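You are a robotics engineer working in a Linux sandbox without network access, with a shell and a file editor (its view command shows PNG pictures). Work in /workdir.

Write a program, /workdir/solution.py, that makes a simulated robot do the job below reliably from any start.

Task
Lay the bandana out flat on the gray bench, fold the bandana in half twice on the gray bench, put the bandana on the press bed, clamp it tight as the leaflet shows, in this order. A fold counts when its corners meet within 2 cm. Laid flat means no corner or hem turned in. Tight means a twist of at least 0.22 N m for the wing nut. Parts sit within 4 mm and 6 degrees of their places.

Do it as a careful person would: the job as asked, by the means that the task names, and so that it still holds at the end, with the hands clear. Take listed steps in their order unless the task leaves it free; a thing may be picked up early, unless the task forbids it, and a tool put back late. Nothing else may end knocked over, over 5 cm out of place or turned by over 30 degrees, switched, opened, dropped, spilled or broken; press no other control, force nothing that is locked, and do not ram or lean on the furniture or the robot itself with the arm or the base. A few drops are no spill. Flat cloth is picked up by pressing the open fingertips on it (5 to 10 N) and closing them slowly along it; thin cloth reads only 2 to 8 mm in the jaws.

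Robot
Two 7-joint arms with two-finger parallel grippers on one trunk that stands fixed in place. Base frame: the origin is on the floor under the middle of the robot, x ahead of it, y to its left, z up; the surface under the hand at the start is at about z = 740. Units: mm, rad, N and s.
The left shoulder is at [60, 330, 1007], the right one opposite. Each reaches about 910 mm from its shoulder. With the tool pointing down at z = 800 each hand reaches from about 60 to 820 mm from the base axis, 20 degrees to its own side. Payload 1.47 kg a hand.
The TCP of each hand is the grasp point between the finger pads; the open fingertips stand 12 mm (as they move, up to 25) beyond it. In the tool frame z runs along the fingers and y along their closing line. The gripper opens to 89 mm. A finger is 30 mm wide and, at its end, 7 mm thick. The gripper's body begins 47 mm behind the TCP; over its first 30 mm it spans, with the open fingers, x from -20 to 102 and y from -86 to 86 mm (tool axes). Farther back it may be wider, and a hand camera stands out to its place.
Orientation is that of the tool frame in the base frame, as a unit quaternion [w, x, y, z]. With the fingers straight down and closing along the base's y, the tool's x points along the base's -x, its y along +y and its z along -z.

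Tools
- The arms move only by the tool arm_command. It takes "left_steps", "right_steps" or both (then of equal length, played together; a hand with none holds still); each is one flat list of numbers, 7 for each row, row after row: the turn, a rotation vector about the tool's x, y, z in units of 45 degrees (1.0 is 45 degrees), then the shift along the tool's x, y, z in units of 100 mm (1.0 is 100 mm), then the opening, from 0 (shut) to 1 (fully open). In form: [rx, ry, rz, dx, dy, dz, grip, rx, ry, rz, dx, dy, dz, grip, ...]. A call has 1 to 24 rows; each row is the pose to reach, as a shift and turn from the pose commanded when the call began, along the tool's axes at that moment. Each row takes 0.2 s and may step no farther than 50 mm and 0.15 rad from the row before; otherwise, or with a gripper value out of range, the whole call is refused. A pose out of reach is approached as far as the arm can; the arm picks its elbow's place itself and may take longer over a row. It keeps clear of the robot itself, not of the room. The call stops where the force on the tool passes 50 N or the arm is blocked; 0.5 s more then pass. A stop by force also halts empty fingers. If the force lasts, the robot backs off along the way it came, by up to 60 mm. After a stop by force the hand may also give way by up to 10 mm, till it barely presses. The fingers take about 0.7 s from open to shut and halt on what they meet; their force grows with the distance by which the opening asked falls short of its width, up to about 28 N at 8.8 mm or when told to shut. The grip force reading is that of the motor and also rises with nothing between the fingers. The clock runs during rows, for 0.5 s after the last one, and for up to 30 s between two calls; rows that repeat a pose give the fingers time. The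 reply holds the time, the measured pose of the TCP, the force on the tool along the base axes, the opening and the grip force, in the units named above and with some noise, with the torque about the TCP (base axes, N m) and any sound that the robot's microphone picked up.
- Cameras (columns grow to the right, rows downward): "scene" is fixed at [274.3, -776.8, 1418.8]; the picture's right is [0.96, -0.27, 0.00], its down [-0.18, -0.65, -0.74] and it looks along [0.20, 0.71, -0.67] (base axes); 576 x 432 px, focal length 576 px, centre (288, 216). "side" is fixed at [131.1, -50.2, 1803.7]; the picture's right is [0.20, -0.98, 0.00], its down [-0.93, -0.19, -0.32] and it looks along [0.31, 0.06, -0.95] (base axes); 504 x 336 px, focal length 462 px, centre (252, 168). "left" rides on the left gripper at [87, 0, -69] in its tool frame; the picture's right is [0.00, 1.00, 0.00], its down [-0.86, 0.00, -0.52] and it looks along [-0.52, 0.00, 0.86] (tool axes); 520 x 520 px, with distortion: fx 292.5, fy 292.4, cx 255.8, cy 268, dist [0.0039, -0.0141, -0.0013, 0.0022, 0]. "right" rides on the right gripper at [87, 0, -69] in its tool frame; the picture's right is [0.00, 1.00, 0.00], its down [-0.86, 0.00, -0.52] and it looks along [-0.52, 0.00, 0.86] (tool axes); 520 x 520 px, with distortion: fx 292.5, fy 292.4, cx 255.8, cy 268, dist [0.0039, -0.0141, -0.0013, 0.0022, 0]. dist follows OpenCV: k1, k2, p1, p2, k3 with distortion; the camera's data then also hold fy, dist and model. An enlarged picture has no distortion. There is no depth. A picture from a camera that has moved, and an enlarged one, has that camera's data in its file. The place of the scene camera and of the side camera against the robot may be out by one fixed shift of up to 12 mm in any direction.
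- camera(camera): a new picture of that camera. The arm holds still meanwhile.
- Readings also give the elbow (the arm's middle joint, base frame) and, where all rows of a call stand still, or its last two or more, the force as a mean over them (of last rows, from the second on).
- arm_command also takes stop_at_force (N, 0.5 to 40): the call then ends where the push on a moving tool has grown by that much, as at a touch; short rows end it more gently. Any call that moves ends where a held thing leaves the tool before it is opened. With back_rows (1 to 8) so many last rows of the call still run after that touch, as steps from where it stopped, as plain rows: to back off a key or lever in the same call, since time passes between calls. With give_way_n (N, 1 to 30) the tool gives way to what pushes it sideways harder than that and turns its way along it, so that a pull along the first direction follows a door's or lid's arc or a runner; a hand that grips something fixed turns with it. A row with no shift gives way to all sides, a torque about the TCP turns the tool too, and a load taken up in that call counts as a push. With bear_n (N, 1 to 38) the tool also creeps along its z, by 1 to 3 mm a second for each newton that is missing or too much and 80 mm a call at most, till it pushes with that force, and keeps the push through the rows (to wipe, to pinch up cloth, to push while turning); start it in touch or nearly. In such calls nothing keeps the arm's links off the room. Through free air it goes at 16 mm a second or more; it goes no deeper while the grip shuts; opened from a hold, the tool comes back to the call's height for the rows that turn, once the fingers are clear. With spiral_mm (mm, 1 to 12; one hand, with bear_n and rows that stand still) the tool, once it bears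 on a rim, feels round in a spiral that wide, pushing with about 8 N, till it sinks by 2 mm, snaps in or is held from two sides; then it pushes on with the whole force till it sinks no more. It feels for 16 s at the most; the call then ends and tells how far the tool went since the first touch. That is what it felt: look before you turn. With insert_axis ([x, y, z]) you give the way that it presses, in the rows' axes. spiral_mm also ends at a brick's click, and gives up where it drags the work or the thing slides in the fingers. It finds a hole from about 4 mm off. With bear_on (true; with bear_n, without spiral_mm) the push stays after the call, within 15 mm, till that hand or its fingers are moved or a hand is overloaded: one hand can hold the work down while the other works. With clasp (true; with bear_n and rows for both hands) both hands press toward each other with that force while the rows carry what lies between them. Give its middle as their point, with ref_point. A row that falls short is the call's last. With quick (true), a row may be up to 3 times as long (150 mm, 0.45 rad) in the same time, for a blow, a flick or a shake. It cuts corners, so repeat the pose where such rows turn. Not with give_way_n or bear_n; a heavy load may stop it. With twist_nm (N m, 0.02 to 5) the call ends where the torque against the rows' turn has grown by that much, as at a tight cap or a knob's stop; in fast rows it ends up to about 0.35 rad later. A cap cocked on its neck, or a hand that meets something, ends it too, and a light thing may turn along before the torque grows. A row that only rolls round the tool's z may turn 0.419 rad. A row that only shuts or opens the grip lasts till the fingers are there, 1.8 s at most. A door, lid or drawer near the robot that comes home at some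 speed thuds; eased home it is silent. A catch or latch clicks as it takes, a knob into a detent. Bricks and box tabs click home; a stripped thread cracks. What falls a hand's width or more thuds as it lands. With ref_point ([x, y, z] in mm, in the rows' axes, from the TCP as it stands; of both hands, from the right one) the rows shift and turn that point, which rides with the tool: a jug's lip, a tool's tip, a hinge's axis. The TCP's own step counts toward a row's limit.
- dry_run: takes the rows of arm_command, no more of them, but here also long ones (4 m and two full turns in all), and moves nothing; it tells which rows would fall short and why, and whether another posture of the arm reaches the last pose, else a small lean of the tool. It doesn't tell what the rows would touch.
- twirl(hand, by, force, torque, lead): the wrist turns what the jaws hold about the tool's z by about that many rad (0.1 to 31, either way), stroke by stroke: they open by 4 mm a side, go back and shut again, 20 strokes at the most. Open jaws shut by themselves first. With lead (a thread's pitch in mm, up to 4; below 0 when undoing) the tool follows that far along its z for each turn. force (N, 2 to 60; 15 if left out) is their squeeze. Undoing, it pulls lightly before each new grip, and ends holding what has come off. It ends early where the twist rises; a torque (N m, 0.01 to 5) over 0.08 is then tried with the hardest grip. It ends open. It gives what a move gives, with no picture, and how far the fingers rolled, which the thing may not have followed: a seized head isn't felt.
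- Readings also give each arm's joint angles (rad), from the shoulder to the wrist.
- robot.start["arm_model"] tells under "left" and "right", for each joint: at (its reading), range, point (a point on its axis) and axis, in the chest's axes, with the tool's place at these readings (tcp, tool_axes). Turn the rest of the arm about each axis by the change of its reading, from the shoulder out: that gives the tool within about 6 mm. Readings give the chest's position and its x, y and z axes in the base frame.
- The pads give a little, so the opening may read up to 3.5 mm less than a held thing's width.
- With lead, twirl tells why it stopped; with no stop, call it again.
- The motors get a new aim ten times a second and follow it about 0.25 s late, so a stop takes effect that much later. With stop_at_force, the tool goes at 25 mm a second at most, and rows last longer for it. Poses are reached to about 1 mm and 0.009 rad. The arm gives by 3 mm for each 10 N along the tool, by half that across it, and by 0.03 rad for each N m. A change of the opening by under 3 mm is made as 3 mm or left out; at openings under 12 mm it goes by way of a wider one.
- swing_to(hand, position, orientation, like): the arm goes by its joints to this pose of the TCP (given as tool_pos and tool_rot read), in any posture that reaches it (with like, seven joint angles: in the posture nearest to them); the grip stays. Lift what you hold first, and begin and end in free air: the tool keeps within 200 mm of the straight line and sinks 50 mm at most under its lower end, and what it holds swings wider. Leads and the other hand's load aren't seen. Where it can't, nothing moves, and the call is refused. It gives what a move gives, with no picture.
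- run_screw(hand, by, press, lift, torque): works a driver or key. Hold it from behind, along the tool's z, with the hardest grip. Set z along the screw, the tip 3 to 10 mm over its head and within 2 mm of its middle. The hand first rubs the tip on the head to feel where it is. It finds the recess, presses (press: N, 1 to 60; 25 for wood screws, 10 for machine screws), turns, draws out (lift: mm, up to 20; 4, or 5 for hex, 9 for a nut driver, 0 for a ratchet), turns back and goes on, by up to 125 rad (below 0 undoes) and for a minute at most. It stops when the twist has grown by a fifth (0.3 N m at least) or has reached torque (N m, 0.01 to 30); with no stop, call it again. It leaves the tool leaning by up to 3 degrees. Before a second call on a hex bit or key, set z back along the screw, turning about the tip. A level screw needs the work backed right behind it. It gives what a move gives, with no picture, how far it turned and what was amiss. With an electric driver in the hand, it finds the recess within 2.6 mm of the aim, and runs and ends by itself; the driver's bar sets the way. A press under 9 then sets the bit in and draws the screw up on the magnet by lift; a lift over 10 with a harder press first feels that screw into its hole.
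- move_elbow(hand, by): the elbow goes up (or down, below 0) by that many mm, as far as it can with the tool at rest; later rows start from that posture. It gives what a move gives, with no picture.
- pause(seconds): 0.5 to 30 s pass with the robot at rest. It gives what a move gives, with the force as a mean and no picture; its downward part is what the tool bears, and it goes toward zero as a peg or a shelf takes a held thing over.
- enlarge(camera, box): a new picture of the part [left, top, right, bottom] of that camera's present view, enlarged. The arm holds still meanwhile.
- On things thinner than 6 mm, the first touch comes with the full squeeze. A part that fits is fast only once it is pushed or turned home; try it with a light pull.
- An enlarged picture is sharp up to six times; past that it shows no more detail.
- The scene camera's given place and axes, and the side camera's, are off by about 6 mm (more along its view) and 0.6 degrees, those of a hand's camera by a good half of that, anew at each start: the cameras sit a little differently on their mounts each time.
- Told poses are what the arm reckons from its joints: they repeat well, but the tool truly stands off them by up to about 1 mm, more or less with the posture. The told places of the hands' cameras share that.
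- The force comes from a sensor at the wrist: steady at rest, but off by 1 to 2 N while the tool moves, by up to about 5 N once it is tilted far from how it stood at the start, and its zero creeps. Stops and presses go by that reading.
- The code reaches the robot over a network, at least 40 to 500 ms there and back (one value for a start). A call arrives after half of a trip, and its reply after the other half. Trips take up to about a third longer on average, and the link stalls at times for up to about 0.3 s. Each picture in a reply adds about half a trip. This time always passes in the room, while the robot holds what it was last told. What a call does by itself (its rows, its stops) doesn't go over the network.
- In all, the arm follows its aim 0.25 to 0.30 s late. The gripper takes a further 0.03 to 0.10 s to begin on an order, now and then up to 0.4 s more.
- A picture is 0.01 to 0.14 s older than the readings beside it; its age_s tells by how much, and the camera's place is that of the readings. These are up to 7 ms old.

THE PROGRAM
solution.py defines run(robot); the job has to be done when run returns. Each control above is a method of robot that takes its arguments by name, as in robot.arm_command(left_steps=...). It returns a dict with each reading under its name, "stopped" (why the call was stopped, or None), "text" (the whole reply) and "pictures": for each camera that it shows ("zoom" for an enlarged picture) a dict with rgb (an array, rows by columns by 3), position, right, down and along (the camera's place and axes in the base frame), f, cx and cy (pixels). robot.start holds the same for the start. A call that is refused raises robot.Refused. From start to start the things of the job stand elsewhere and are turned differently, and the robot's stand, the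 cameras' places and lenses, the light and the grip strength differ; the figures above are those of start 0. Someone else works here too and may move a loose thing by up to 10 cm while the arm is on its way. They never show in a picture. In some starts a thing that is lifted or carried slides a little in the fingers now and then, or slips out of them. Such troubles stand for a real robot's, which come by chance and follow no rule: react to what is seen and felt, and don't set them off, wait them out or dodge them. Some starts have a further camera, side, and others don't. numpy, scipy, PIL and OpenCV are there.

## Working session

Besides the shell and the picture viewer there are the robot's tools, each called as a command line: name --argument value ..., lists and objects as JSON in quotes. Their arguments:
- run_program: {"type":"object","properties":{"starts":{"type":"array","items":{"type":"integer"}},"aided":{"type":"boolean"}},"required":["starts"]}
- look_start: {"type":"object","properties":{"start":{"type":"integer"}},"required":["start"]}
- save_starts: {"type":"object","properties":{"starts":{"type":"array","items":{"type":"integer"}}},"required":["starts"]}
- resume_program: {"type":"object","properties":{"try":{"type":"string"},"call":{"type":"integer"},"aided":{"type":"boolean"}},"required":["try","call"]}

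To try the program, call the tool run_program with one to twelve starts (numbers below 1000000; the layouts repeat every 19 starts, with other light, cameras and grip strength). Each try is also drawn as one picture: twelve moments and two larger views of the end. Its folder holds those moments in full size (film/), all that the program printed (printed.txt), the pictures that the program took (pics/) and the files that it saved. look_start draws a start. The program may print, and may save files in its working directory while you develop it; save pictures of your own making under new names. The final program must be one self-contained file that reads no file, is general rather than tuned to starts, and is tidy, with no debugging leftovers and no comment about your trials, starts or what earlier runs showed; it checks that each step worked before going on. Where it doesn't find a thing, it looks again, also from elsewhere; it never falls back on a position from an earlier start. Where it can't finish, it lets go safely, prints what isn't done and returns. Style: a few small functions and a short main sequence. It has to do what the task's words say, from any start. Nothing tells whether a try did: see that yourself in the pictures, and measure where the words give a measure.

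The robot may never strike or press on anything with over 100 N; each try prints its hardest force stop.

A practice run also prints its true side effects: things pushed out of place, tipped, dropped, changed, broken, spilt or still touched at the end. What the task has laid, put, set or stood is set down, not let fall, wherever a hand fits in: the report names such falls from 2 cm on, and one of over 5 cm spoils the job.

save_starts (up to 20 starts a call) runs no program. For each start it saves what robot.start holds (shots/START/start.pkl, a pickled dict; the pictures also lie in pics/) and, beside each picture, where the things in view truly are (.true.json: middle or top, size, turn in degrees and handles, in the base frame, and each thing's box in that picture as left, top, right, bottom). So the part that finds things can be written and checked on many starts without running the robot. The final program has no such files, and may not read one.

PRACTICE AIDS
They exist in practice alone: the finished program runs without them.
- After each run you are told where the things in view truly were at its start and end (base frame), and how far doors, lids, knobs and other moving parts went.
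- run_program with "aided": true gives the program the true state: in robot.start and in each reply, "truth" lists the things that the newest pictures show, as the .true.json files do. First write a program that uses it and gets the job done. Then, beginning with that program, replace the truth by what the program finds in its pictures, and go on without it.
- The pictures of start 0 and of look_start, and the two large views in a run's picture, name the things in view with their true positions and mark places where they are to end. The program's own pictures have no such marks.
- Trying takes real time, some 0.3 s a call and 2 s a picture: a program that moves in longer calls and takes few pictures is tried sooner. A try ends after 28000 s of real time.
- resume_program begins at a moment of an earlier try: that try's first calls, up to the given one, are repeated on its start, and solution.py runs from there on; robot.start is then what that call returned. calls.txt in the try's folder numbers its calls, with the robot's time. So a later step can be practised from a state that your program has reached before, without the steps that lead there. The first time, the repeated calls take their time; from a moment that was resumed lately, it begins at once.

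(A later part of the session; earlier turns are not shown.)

```bash
cd /workdir && cat e.py && cat mk.sh && wc -l src/*.py && cat src/z_debug.py
```

```text
CAP = 2900; VAR = {}
def job(robot):
    arms = Arms(robot); n = SEEDS.index(min(SEEDS, key=lambda p: norm(np.array(p) - robot.start['left_tool_pos']))) if SEEDS else 0
    VAR.update(P=n % 3); log('VAR', n, VAR)
    shop = set_up(arms)
    fold_bandana(Yard(arms, shop.goal(None)))
cd /workdir; cat src/*.py ${1:-e.py} > solution.py; python3 -m py_compile solution.py && date
  338 src/a_base.py
  470 src/c_cloth.py
   66 src/d_see.py
  453 src/e_parts.py
   78 src/z_debug.py
 1405 total

# ---- debug layer
import time as _t, pickle as _pk, traceback as _tb
np.set_printoptions(precision=1, suppress=True, linewidth=200)
def log(*a):
    with open('log.txt', 'a') as f: print(*a, file=f)
class Spy:
    def __init__(s, r): s.r = r; s.start = r.start; s.Refused = r.Refused; s.n = 0; s.capped = 0; s.truth = r.start.get('truth') or []; s.t0 = _t.time()
    def __getattr__(s, name):
        def call(**kw):
            try: r = getattr(s.r, name)(**kw)
            except s.r.Refused as e:
                log('REFUSED', name, e); raise
            s.n += 1
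            if _t.time() - s.t0 > CAP and not getattr(s, 'capped', 0): s.capped = 1; raise SystemError('time cap')
            hs = [h for h in HANDS if h + '_steps' in kw or kw.get('hand') == h]
            if r.get('pictures'):
                s.truth = r.get('truth') or []
                p = list(r['pictures'].values())[0]
                ok, jpg = cv2.imencode('.png', p['rgb'])
                _pk.dump(({**p, 'rgb': None}, s.truth, kw, jpg.tobytes() if False else None), open('p%03d.pkl' % s.n, 'wb'))
                cv2.imwrite('p%03d.png' % s.n, p['rgb'][..., ::-1])
                c = s.thing('bandana')
                log(s.n, 'pic', kw['camera'][0], )
            elif 'clock' in r:
                extra = [l for l in r['text'].split('\n') if not l.startswith(('left_', 'right_', 'chest', 'clock', 'left joints', 'right joints'))]
                opt = {k: v for k, v in kw.items() if k not in ('left_steps', 'right_steps', 'position', 'orientation', 'like', 'hand')}
                log(s.n, name[:5], r['clock'], '%ds' % (_t.time() - s.t0), opt or '', *[f"{h[0]}{r[h+'_tool_pos']} F{r[h+'_wrist_force']} T{r[h+'_torque'][2]} w{r[h+'_width']} q{np.round(r[h+'_joint angles'],1)[[1,2,6]]} e{int(r[h+'_elbow'][2])}" for h in hs], ' | '.join(extra)[:200])
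            return r
        return call
    def thing(s, name): return [t for t in s.truth if t['name'] == name]
DEBUG_CLOTH = True
CAP = 1500
def dump(name, img): cv2.imwrite(name + '.png', np.clip(img, 0, 255).astype(np.uint8)[..., ::-1])
def show_cloth(yard, outline, found=(), grips=None, tag='c'):
    plan, spy = yard.plan, yard.arms.robot
    im = np.ascontiguousarray(plan.rgb.clip(0, 255).astype(np.uint8)); px = lambda p: tuple(np.int32(np.round((np.array(p[:2]) - plan.origin) * plan.scale)).tolist())
    for p in outline[::3]: cv2.circle(im, px(p), 0, (0, 0, 255), -1)
    for c in found:
        cv2.circle(im, px(c.xy), 5, (0, 255, 0), 1); cv2.putText(im, '%.1f' % c.score, px(c.xy - 22 * c.inward - [12, -4]), 0, 0.6, (0, 255, 0), 2)
    for h, p in (grips or {}).items(): cv2.line(im, px(p[:2] - 15 * way(p[3])), px(p[:2] + 15 * way(p[3])), (255, 0, 255), 3); cv2.putText(im, h[0], px(p[:2] - 40 * way(p[3])), 0, 0.7, (255, 0, 255), 2)
    t = spy.thing('bandana')
    for k, p in enumerate(t[0]['own_corners'] if t else []):
        q = plan.picture.on_level(plan.picture.pixel(p), plan.z)
        cv2.circle(im, px(q), 3, (255, 0, 0), -1); cv2.putText(im, str(k), px(q + [5, 5]), 0, 0.5, (255, 0, 0), 1)
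    cv2.putText(im, '%s %.2f' % (getattr(yard, 'how', ''), area(outline) / CLOTH ** 2), (400, 560), 0, 1, (255, 255, 0), 2); yard.how = ''; dump('%s%03d' % (tag, spy.n), im[70:-70, 70:-70])
    _pk.dump((outline, t), open('%s%03d.pkl' % (tag, spy.n), 'wb'))
MODEL = {'left': {'at': [1.24826, -0.57561, -0.84317, 2.17608, -0.42534, 1.38771, -2.56773], 'range': [[-3.05433, 3.05433], [-2.02458, 2.05949], [-3.05433, 3.05433], [-0.05236, 3.15905], [-3.05433, 3.05433], [-1.65806, 3.10669], [-3.05433, 3.05433]], 'point': [[60.0, 330.0, 0.0], [60.0, 330.0, 0.0], [9.5, 481.3, 245.8], [55.9, 465.9, 264.8], [366.9, 302.9, 272.7], [366.9, 302.9, 272.7], [430.8, 261.5, 175.9]], 'axis': [[0.0, 0.0, -1.0], [0.9485, 0.3169, 0.0], [0.1725, -0.5163, -0.8389], [0.4323, 0.8049, -0.4065], [-0.826, 0.5343, 0.1796], [0.543, 0.8397, -0.0006], [-0.0018, 0.0019, 1.0]], 'slides': [False, False, False, False, False, False, False], 'tcp': [431.1, 261.2, 26.1], 'tool_axes': [[-1.0, 0.0002, -0.0018], [0.0002, 1.0, -0.0019], [0.0018, -0.0019, -1.0]]}, 'right': {'at': [0.97442, -0.18151, -0.45326, 1.96524, -0.08133, 1.34094, -2.59618], 'range': [[-3.05433, 3.05433], [-2.02458, 2.05949], [-3.05433, 3.05433], [-0.05236, 3.15905], [-3.05433, 3.05433], [-1.65806, 3.10669], [-3.05433, 3.05433]], 'point': [[60.0, -330.0, 0.0], [60.0, -330.0, 0.0], [30.3, -373.7, 288.2], [75.4, -348.3, 296.7], [378.7, -171.3, 293.8], [378.7, -171.3, 293.8], [443.6, -131.8, 196.8]], 'axis': [[0.0, 0.0, 1.0], [-0.8273, 0.5617, 0.0], [-0.1014, -0.1493, 0.9836], [-0.5019, 0.8613, 0.079], [0.832, 0.5058, -0.2281], [-0.5195, 0.8545, -0.0001], [-0.0002, -0.0003, -1.0]], 'slides': [False, False, False, False, False, False, False], 'tcp': [443.6, -131.8, 47.0], 'tool_axes': [[-1.0, -0.0009, 0.0002], [-0.0009, 1.0, -0.0003], [-0.0002, -0.0003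, -1.0]]}}
def run(robot):
    if 'arm_model' not in robot.start: robot.start['arm_model'] = MODEL
    try: job(Spy(robot))
    except Exception: log(_tb.format_exc()); print('exception, see log')
def resumed(robot):
    arms = Arms(robot)
    p = arms.at['left']; cam = p[:3] + axes(p) @ LENS
    press = np.array([cam[0] + 15, cam[1] - 310])
    yard = Yard(arms, press); log('press', press)
    return arms, yard
def corner_log(tag, spy):
    t = spy.thing('bandana')
    if t:
        c = np.array(t[0]['own_corners']); d = np.linalg.norm(c[:, None] - c[None], axis=2)
        log('CORNERS', tag, np.int32(c).tolist(), 'd01 %.0f d23 %.0f d03 %.0f d12 %.0f max %.0f top %.0f open %.2f' % (d[0, 1], d[2, 3], d[0, 3], d[1, 2], d.max(), t[0]['top_z'], t[0]['lies_open']), np.int32(t[0]['centre']))
STARTS = {0: [431, 261], 1: [446, 346], 2: [438, 468], 3: [403, 229], 4: [389, 366], 5: [427, 414], 6: [427, 425], 7: [430, 444], 8: [412, 491], 9: [436, 470], 10: [391, 248], 11: [484, 371], 12: [487, 400], 13: [472, 362], 14: [476, 242], 15: [396, 239], 16: [483, 420], 17: [503, 266], 18: [366, 282]}
def which(robot): return min(STARTS, key=lambda i: norm(np.array(STARTS[i]) - robot.start['left_tool_pos'][:2]))
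def truth_log(spy, name):
    log('TRUTH', name, [(t['centre'], t['yaw'], t['tilt']) for t in spy.thing(name)])
def clear_cloth(arms, press):
    yard = Yard(arms, press); xy = yard.look().mean(0)
    arms.travel({'left': yard.rest('left')})
    arms.go('right', pose(xy, 900, -180, WIDE), pose(xy, 830, -180, WIDE)); arms.touch('right', 95, 8, 4); arms.grip('right', 0, 0)
    arms.go('right', pose(xy, 1150, -180, 0), pose(press + [-20, -290], 1150, -180, 0), pose(press + [-20, -290], 780, -180, 0), pose(press + [-20, -290], 780, -180, WIDE))
    arms.grip('right', WIDE, WIDE); arms.go('right', but(arms.at['right'], z=950))
def begin(robot):
    arms = Arms(robot)
    for h in HANDS: arms.swing(h, pose((420, 300 * SIDE[h]), 1050, 180 * SIDE[h], WIDE))
    press, ang = find_press(arms); log('press', press, ang)
    return arms, press, ang
```

```bash
cd /workdir && cat src/a_base.py
```

```text
import cv2
import numpy as np
from scipy.spatial.transform import Rotation

BENCH, BED, STUD_TOP = 740.0, 756.0, 825.0
CLOTH, STUDS_APART, PITCH = 330.0, 280.0, 1.25
TIP = 25.0                      # shut fingertips beyond the TCP
WIDE = 89.0
HANDS = ('left', 'right')
SIDE = {'left': 1, 'right': -1}
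UP = np.array([0.0, 0.0, 1.0])
LENS = np.array([87.0, 0.0, -69.0 - TIP])


class Trouble(Exception):
    """A step did not work out."""


class Missing(Exception):
    """The job cannot go on."""


def persist(step, *args, tries=3):
    """Runs a step, and again after a trouble."""
    for _ in range(tries):
        try:
            return step(*args)
        except Trouble as trouble:
            log('TROUBLE', trouble)
            reason = trouble
    raise Missing(reason)


# ---------------------------------------------------------------- geometry

def norm(v):
    return float(np.linalg.norm(v))


def unit(v):
    return np.asarray(v, float) / max(norm(v), 1e-9)


def heading(v):
    return float(np.degrees(np.arctan2(v[1], v[0])))


def way(deg):
    return np.array([np.cos(np.radians(deg)), np.sin(np.radians(deg))])


def nearest(angle, ref, period=180):
    return ref + (angle - ref + period / 2) % period - period / 2


def pose(xy, z, yaw, grip, tilt=0.0, roll=0.0):
    """Place of the shut fingertips. Yaw 0 has the camera toward the robot, tilt below 0 raises it."""
    return np.array([xy[0], xy[1], z, yaw, tilt, roll, grip], float)


def axes(p):
    return Rotation.from_euler('ZYX', [p[3], -p[4], p[5]], degrees=True).as_matrix() @ np.diag([-1.0, 1.0, -1.0])


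def but(p, dz=0.0, **values):
    p = np.array(p, float)
    for name, value in values.items():
        p[{'xy': slice(0, 2), 'xyz': slice(0, 3), 'z': 2, 'yaw': 3, 'tilt': 4, 'roll': 5, 'grip': 6}[name]] = value
    p[2] += dz
    return p


def view_pose(xy, height, yaw, grip=WIDE, tilt=-13.0):
    """The pose whose camera stands that high over a point of the bench."""
    p = pose(xy, BENCH + height, yaw, grip, tilt)
    p[:3] -= axes(p) @ LENS
    return p


def rise(opening):
    """How far open fingertips stand back from shut ones."""
    return float(np.interp(opening, [0, 24, 44, 60, 76, 89], [0, 0.5, 2.5, 5, 9, 13]))


# ---------------------------------------------------------------- the arms

class Chain:
    """Kinematics of one arm."""

    def __init__(self, model, chest):
        self.at, self.range = np.array(model['at']), np.array(model['range'])
        self.points, self.tcp = np.array(model['point']) + chest, np.array(model['tcp']) + chest
        self.axes = np.array([unit(a) for a in model['axis']])
        self.tool = Rotation.from_matrix(np.array(model['tool_axes']).T).as_matrix()
        self.tcp, self.shoulder = self.tcp + TIP * self.tool[:, 2], self.points[0]

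    def forward(self, q):
        rot, shift, points, axs = np.eye(3), np.zeros(3), [], []
        for axis, point, angle in zip(self.axes, self.points, q - self.at):
            points.append(rot @ point + shift)
            axs.append(rot @ axis)
            step = cv2.Rodrigues(axis * angle)[0]
            shift, rot = shift + rot @ (point - step @ point), rot @ step
        return rot @ self.tcp + shift, rot @ self.tool, np.array(points), np.array(axs)

    def posture(self, p):
        """Joint angles with the elbow up for a pose, or None."""
        goal, weight = axes(p), np.array([1, 1, 0.05, 1, 1, 1, 1])
        q = np.array([np.radians(heading(p[:3] - 250 * goal[:, 2] - self.points[0])) * self.axes[0][2], 0.3, 0, 2, 0, 0.85, 0])
        _, rot, _, axs = self.forward(q)
        q[6] = cv2.Rodrigues(goal @ rot.T)[0].ravel() @ axs[6]
        for _ in range(30):
            pos, rot, points, axs = self.forward(q)
            error = np.r_[(p[:3] - pos) / 300, cv2.Rodrigues(goal @ rot.T)[0].ravel()]
            if norm(error) < 2e-3:
                return q
            jac = np.vstack([np.cross(axs, pos - points).T / 300, axs.T]) * weight
            dq = weight * (jac.T @ np.linalg.solve(jac @ jac.T + 1e-3 * np.eye(6), error))
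            q = q + dq * min(1, 0.5 / abs(dq).max())
            q[6] = nearest(q[6], 0, 2 * np.pi)
            q[:6] = np.clip(q[:6], self.range[:6, 0] + 0.05, self.range[:6, 1] - 0.05)
        return None

    def stretch(self, p):
        """Distance from the shoulder to the wrist."""
        along = axes(p)[:, 2]
        arm = p[:3] - (247 + TIP) * along - self.shoulder
        return norm(arm - 76 * unit(arm - (arm @ along) * along))

    def leaning(self, p):
        """The pose, leant just enough to come within reach."""
        out = heading(p[:3] - self.shoulder) - p[3]
        sign = 1 if self.stretch(p) > 400 else -1
        for lean in range(0, 48, 2):
            leant = p + sign * lean * np.r_[0, 0, 0, 0, way(out), 0]
            if 158 < self.stretch(leant) < 632:
                break
        return leant

    def body(self, p):
        """Balls that cover the arm and the hand, as middles and radii."""
        q = self.posture(p)
        if q is None:
            raise Trouble('a pose is out of reach')
        points, rot = self.forward(q)[2], axes(p)
        links = [(points[3], points[4], 55), (points[4], points[6], 50), (points[6], p[:3] - 110 * rot[:, 2], 55),
                 (p[:3] - 110 * rot[:, 2], p[:3] - 20 * rot[:, 2], 35), (p[:3] - 130 * rot[:, 2], p[:3] + rot @ (LENS + [10, 0, -10]), 30)]
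        return np.array([np.r_[a + (b - a) * k, radius] for a, b, radius in links for k in np.linspace(0, 1, 6)])


class Arms:
    """Moves the hands through poses and keeps their readings."""

    def __init__(self, robot):
        self.robot = robot
        chest = np.array(robot.start['chest position'])
        self.chain = {h: Chain(robot.start['arm_model'][h], chest) for h in HANDS}
        self.at = {h: pose((0, 0), 0, 180 * SIDE[h], WIDE) for h in HANDS}
        self.rot, self.width, self.force, self.torque = {}, {}, {}, {}
        self.lens_shift = {h: np.zeros(3) for h in HANDS}
        self.take(robot.start)

    def take(self, reply):
        """Notes a reply. Rows count from the pose commanded, so a reading close to it corrects it only in part."""
        for h in HANDS:
            w, x, y, z = reply[h + '_tool_rot']
            rot = Rotation.from_quat([x, y, z, w]).as_matrix()
            yaw, pitch, roll = Rotation.from_matrix(rot @ np.diag([-1.0, 1.0, -1.0])).as_euler('ZYX', degrees=True)
            told = but(self.at[h], xyz=reply[h + '_tool_pos'] + TIP * rot[:, 2], yaw=nearest(yaw, self.at[h][3], 360), tilt=-pitch, roll=roll)
            close = abs(told - self.at[h]).max() < 1.6 and not reply.get('stopped')
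            self.at[h] = but(told + 0.7 * close * (self.at[h] - told), z=told[2])
            self.rot[h], self.width[h] = axes(self.at[h]), reply[h + '_width']
            self.force[h], self.torque[h] = np.array(reply[h + '_wrist_force']), np.array(reply[h + '_torque'])
        self.reply = reply
        return reply

    def row(self, h, p):
        turn = Rotation.from_matrix(self.rot[h].T @ axes(p)).as_rotvec() / (np.pi / 4)
        shift = self.rot[h].T @ (p[:3] - TIP * axes(p)[:, 2] - self.at[h][:3]) + [0, 0, TIP]
        return [*map(float, turn), *map(float, shift / 100), float(np.clip(p[6] / WIDE, 0, 1))]

    def divided(self, legs, step, turn):
        """Straight legs, each a dict of poses by hand, cut into rows."""
        now, rows = {h: self.at[h] for leg in legs for h in leg}, []
        for leg in legs:
            goal = {**now, **leg}
            count = int(np.ceil(max(1, *(max(norm((goal[h] - p)[:3]) / step, abs(goal[h] - p)[3:6].sum() / turn) for h, p in now.items()))))
            rows += [{h: but(p + (goal[h] - p) * i / count, grip=goal[h][6]) for h, p in now.items()} for i in range(1, count + 1)]
            now = goal
        return rows

    def play(self, rows, **options):
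        """Runs rows; tells whether they all ran."""
        rows = self.divided(rows, *np.array([45.5, 8.0]) * (3 if 'quick' in options else 1))
        while rows:
            count = next((i for i, row in enumerate(rows[:24]) if any(abs(p[3] - self.at[h][3]) > 165 for h, p in row.items())), 24)
            part, rows = rows[:count], rows[count:]
            steps = {h + '_steps': [v for row in part for v in self.row(h, row[h])] for h in part[0]}
            reply = self.robot.arm_command(**steps, **options)
            for h, p in part[-1].items():
                self.at[h] = p.copy()
            self.take(reply)
            if reply['stopped']:
                return False
            if 'bear_n' not in options and any(norm(self.at[h][:3] - p[:3]) > 25 or abs(self.at[h][3] - p[3]) > 12 for h, p in part[-1].items()):
                raise Trouble('a hand fell short of its goal')
        return True

    def travel(self, *legs, step=38.0, turn=6.5, **options):
        """Moves along straight legs, leaning the hands where they would not reach."""
        return self.play([{h: self.chain[h].leaning(p) for h, p in row.items()} for row in self.divided(legs, step, turn)], **options)

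    def go(self, h, *poses, **options):
        return self.travel(*({h: p} for p in poses), **options)

    def touch(self, h, depth, force=3.0, step=2.0):
        """Goes down till the hand, or what it holds, meets something; tells whether it did."""
        return not self.go(h, but(self.at[h], dz=-depth), step=step, stop_at_force=force)

    def grip(self, h, *openings):
        self.play([{h: but(self.at[h], grip=opening)} for opening in openings])

    def twist(self, h, stages, **options):
        """Runs stages of (degrees clockwise about the hand's own axis, degrees a row, sinking, opening); tells whether they all ran."""
        rows, angle, depth = [], 0.0, 0.0
        for degrees, step, sinking, opening in stages:
            count, depth = int(np.ceil(abs(degrees) / step)) or 1, depth + sinking
            rows += [[0, 0, (angle + degrees * k / count) / 45, 0, 0, depth / 100, opening / WIDE] for k in range(1, count + 1)]
            angle += degrees
        self.at[h] = but(self.at[h], yaw=self.at[h][3] - (min(r[2] for r in rows) + max(r[2] for r in rows)) * 22.5, grip=stages[-1][3])
        return not self.take(self.robot.arm_command(**{h + '_steps': [float(v) for row in rows for v in row]}, **options))['stopped']

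    def swing(self, h, p):
        """Goes by the joints to a pose, in the posture with the elbow up."""
        x, y, z, w = map(float, Rotation.from_matrix(axes(p)).as_quat())
        like = self.chain[h].posture(p)
        if like is None:
            raise Trouble('a pose is out of reach')
        try:
            reply = self.robot.swing_to(hand=h, position=list(map(float, p[:3] - TIP * axes(p)[:, 2])), orientation=[w, x, y, z], like=list(map(float, like)))
        except self.robot.Refused:
            return self.go(h, but(p, grip=self.at[h][6]))
        self.at[h] = but(p, grip=self.at[h][6])
        return not self.take(reply)['stopped']

    def straighten(self):
        """Rows let the elbows wander; this brings them back up where a hand stands high."""
        for h in HANDS:
            if self.at[h][2] > (890 if self.chain[h].stretch(self.at[h]) < 500 else 950) and abs(self.reply[h + '_joint angles'][2]) > 0.6:
                self.swing(h, self.at[h])

    def gap(self, poses):
        """Clearance between the two arms in these poses."""
        a, b = (self.chain[h].body(self.chain[h].leaning(poses.get(h, self.at[h]))) for h in HANDS)
        return (np.linalg.norm(a[:, None, :3] - b[None, :, :3], axis=2) - a[:, None, 3] - b[None, :, 3]).min()

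    def yaw_range(self, h, xy):
        middle = heading(np.asarray(xy)[:2] - self.chain[h].points[0][:2]) + 180 * SIDE[h]
        return middle - 160, middle + 160

    def picture(self, h, box=(0, 0, 520, 520)):
        picture = Picture(self.robot.enlarge(camera=h, box=[int(v) for v in box])['pictures']['zoom'])
        picture.place += self.rot[h] @ self.lens_shift[h]
        return picture

    def close_up(self, h, points, margin=6):
        """An enlarged picture that takes in these points."""
        seen = (np.asarray(points) - self.at[h][:3]) @ self.rot[h] - LENS
        pixels = 292 * np.c_[seen[:, 1], seen @ [-0.856, 0, -0.517]] / (seen @ [-0.517, 0, 0.856])[:, None] + [256, 268]
        half = np.clip(np.ptp(pixels, axis=0).max() / 2 + margin, 44, 260)
        middle = np.clip((pixels.min(0) + pixels.max(0)) / 2, half, 520 - half)
        return self.picture(h, np.r_[middle - half, middle + half])


# ---------------------------------------------------------------- pictures

class Picture:
    """A picture with its camera's place."""

    def __init__(self, data):
        self.rgb, self.place = data['rgb'], np.array(data['position'], float)
        self.rot = np.array([data['right'], data['down'], data['along']], float)
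        self.lens = np.array([[data['f'], 0, data['cx'] - 0.5], [0, data['f'], data['cy'] - 0.5], [0, 0, 1]])

    def pixel(self, points):
        seen = (np.asarray(points) - self.place) @ (self.lens @ self.rot).T
        return seen[..., :2] / seen[..., 2:]

    def ray(self, pixel):
        return unit(np.linalg.solve(self.lens @ self.rot, [pixel[0], pixel[1], 1.0]))

    def on_level(self, pixel, z):
        ray = self.ray(pixel)
        return (self.place + ray * (z - self.place[2]) / ray[2])[:2]


class Plan:
    """A picture redrawn to scale on a level plane; columns run along x, rows along y."""

    def __init__(self, picture, middle, half, z=BENCH, scale=1.0):
        self.picture, self.z, self.scale = picture, z, scale
        self.origin = np.asarray(middle, float)[:2] - half
        size = np.int32(np.ones(2) * half * 2 * scale)
        warp = picture.lens @ picture.rot @ np.c_[np.eye(3)[:, :2] / scale, np.r_[self.origin, z] - picture.place]
        flags = cv2.INTER_CUBIC | cv2.WARP_INVERSE_MAP
        self.rgb = cv2.warpPerspective(picture.rgb, warp, tuple(size), flags=flags).astype(np.float32)
        self.seen = cv2.warpPerspective(np.ones(picture.rgb.shape[:2], np.uint8), warp, tuple(size), flags=cv2.WARP_INVERSE_MAP) > 0
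        smooth = cv2.GaussianBlur(self.rgb, (0, 0), 1.0) + 3
        self.warmth, self.light = np.log(smooth[..., 0] / smooth[..., 2]), smooth.mean(axis=2)
        self.grid = self.xy(np.stack(np.meshgrid(np.arange(size[0]), np.arange(size[1])), axis=-1))

    def xy(self, pixels):
        return np.asarray(pixels, float) / self.scale + self.origin

    def index(self, xy):
        cols, rows = np.int32(np.round((np.asarray(xy)[..., :2] - self.origin) * self.scale)).T
        return np.clip(rows, 0, self.seen.shape[0] - 1), np.clip(cols, 0, self.seen.shape[1] - 1)

    def outlines(self, mask):
        found = cv2.findContours(mask.astype(np.uint8), cv2.RETR_EXTERNAL, cv2.CHAIN_APPROX_NONE)[0]
        return sorted((self.xy(c[:, 0]) for c in found), key=area, reverse=True)

    def fill(self, outline):
        return cv2.fillPoly(np.zeros(self.seen.shape, np.uint8), [np.int32(np.round((outline - self.origin) * self.scale))], 1) > 0


def area(outline):
    return cv2.contourArea(np.float32(outline))


def morph(mask, kind, size):
    return cv2.morphologyEx(mask.astype(np.uint8), kind, cv2.getStructuringElement(cv2.MORPH_ELLIPSE, (size, size))) > 0


def box_of(outline):
    """Middle, length, width and heading of the smallest box round an outline."""
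    middle, (a, b), angle = cv2.minAreaRect(np.float32(outline))
    return np.array(middle), max(a, b), min(a, b), angle if a >= b else angle + 90
```

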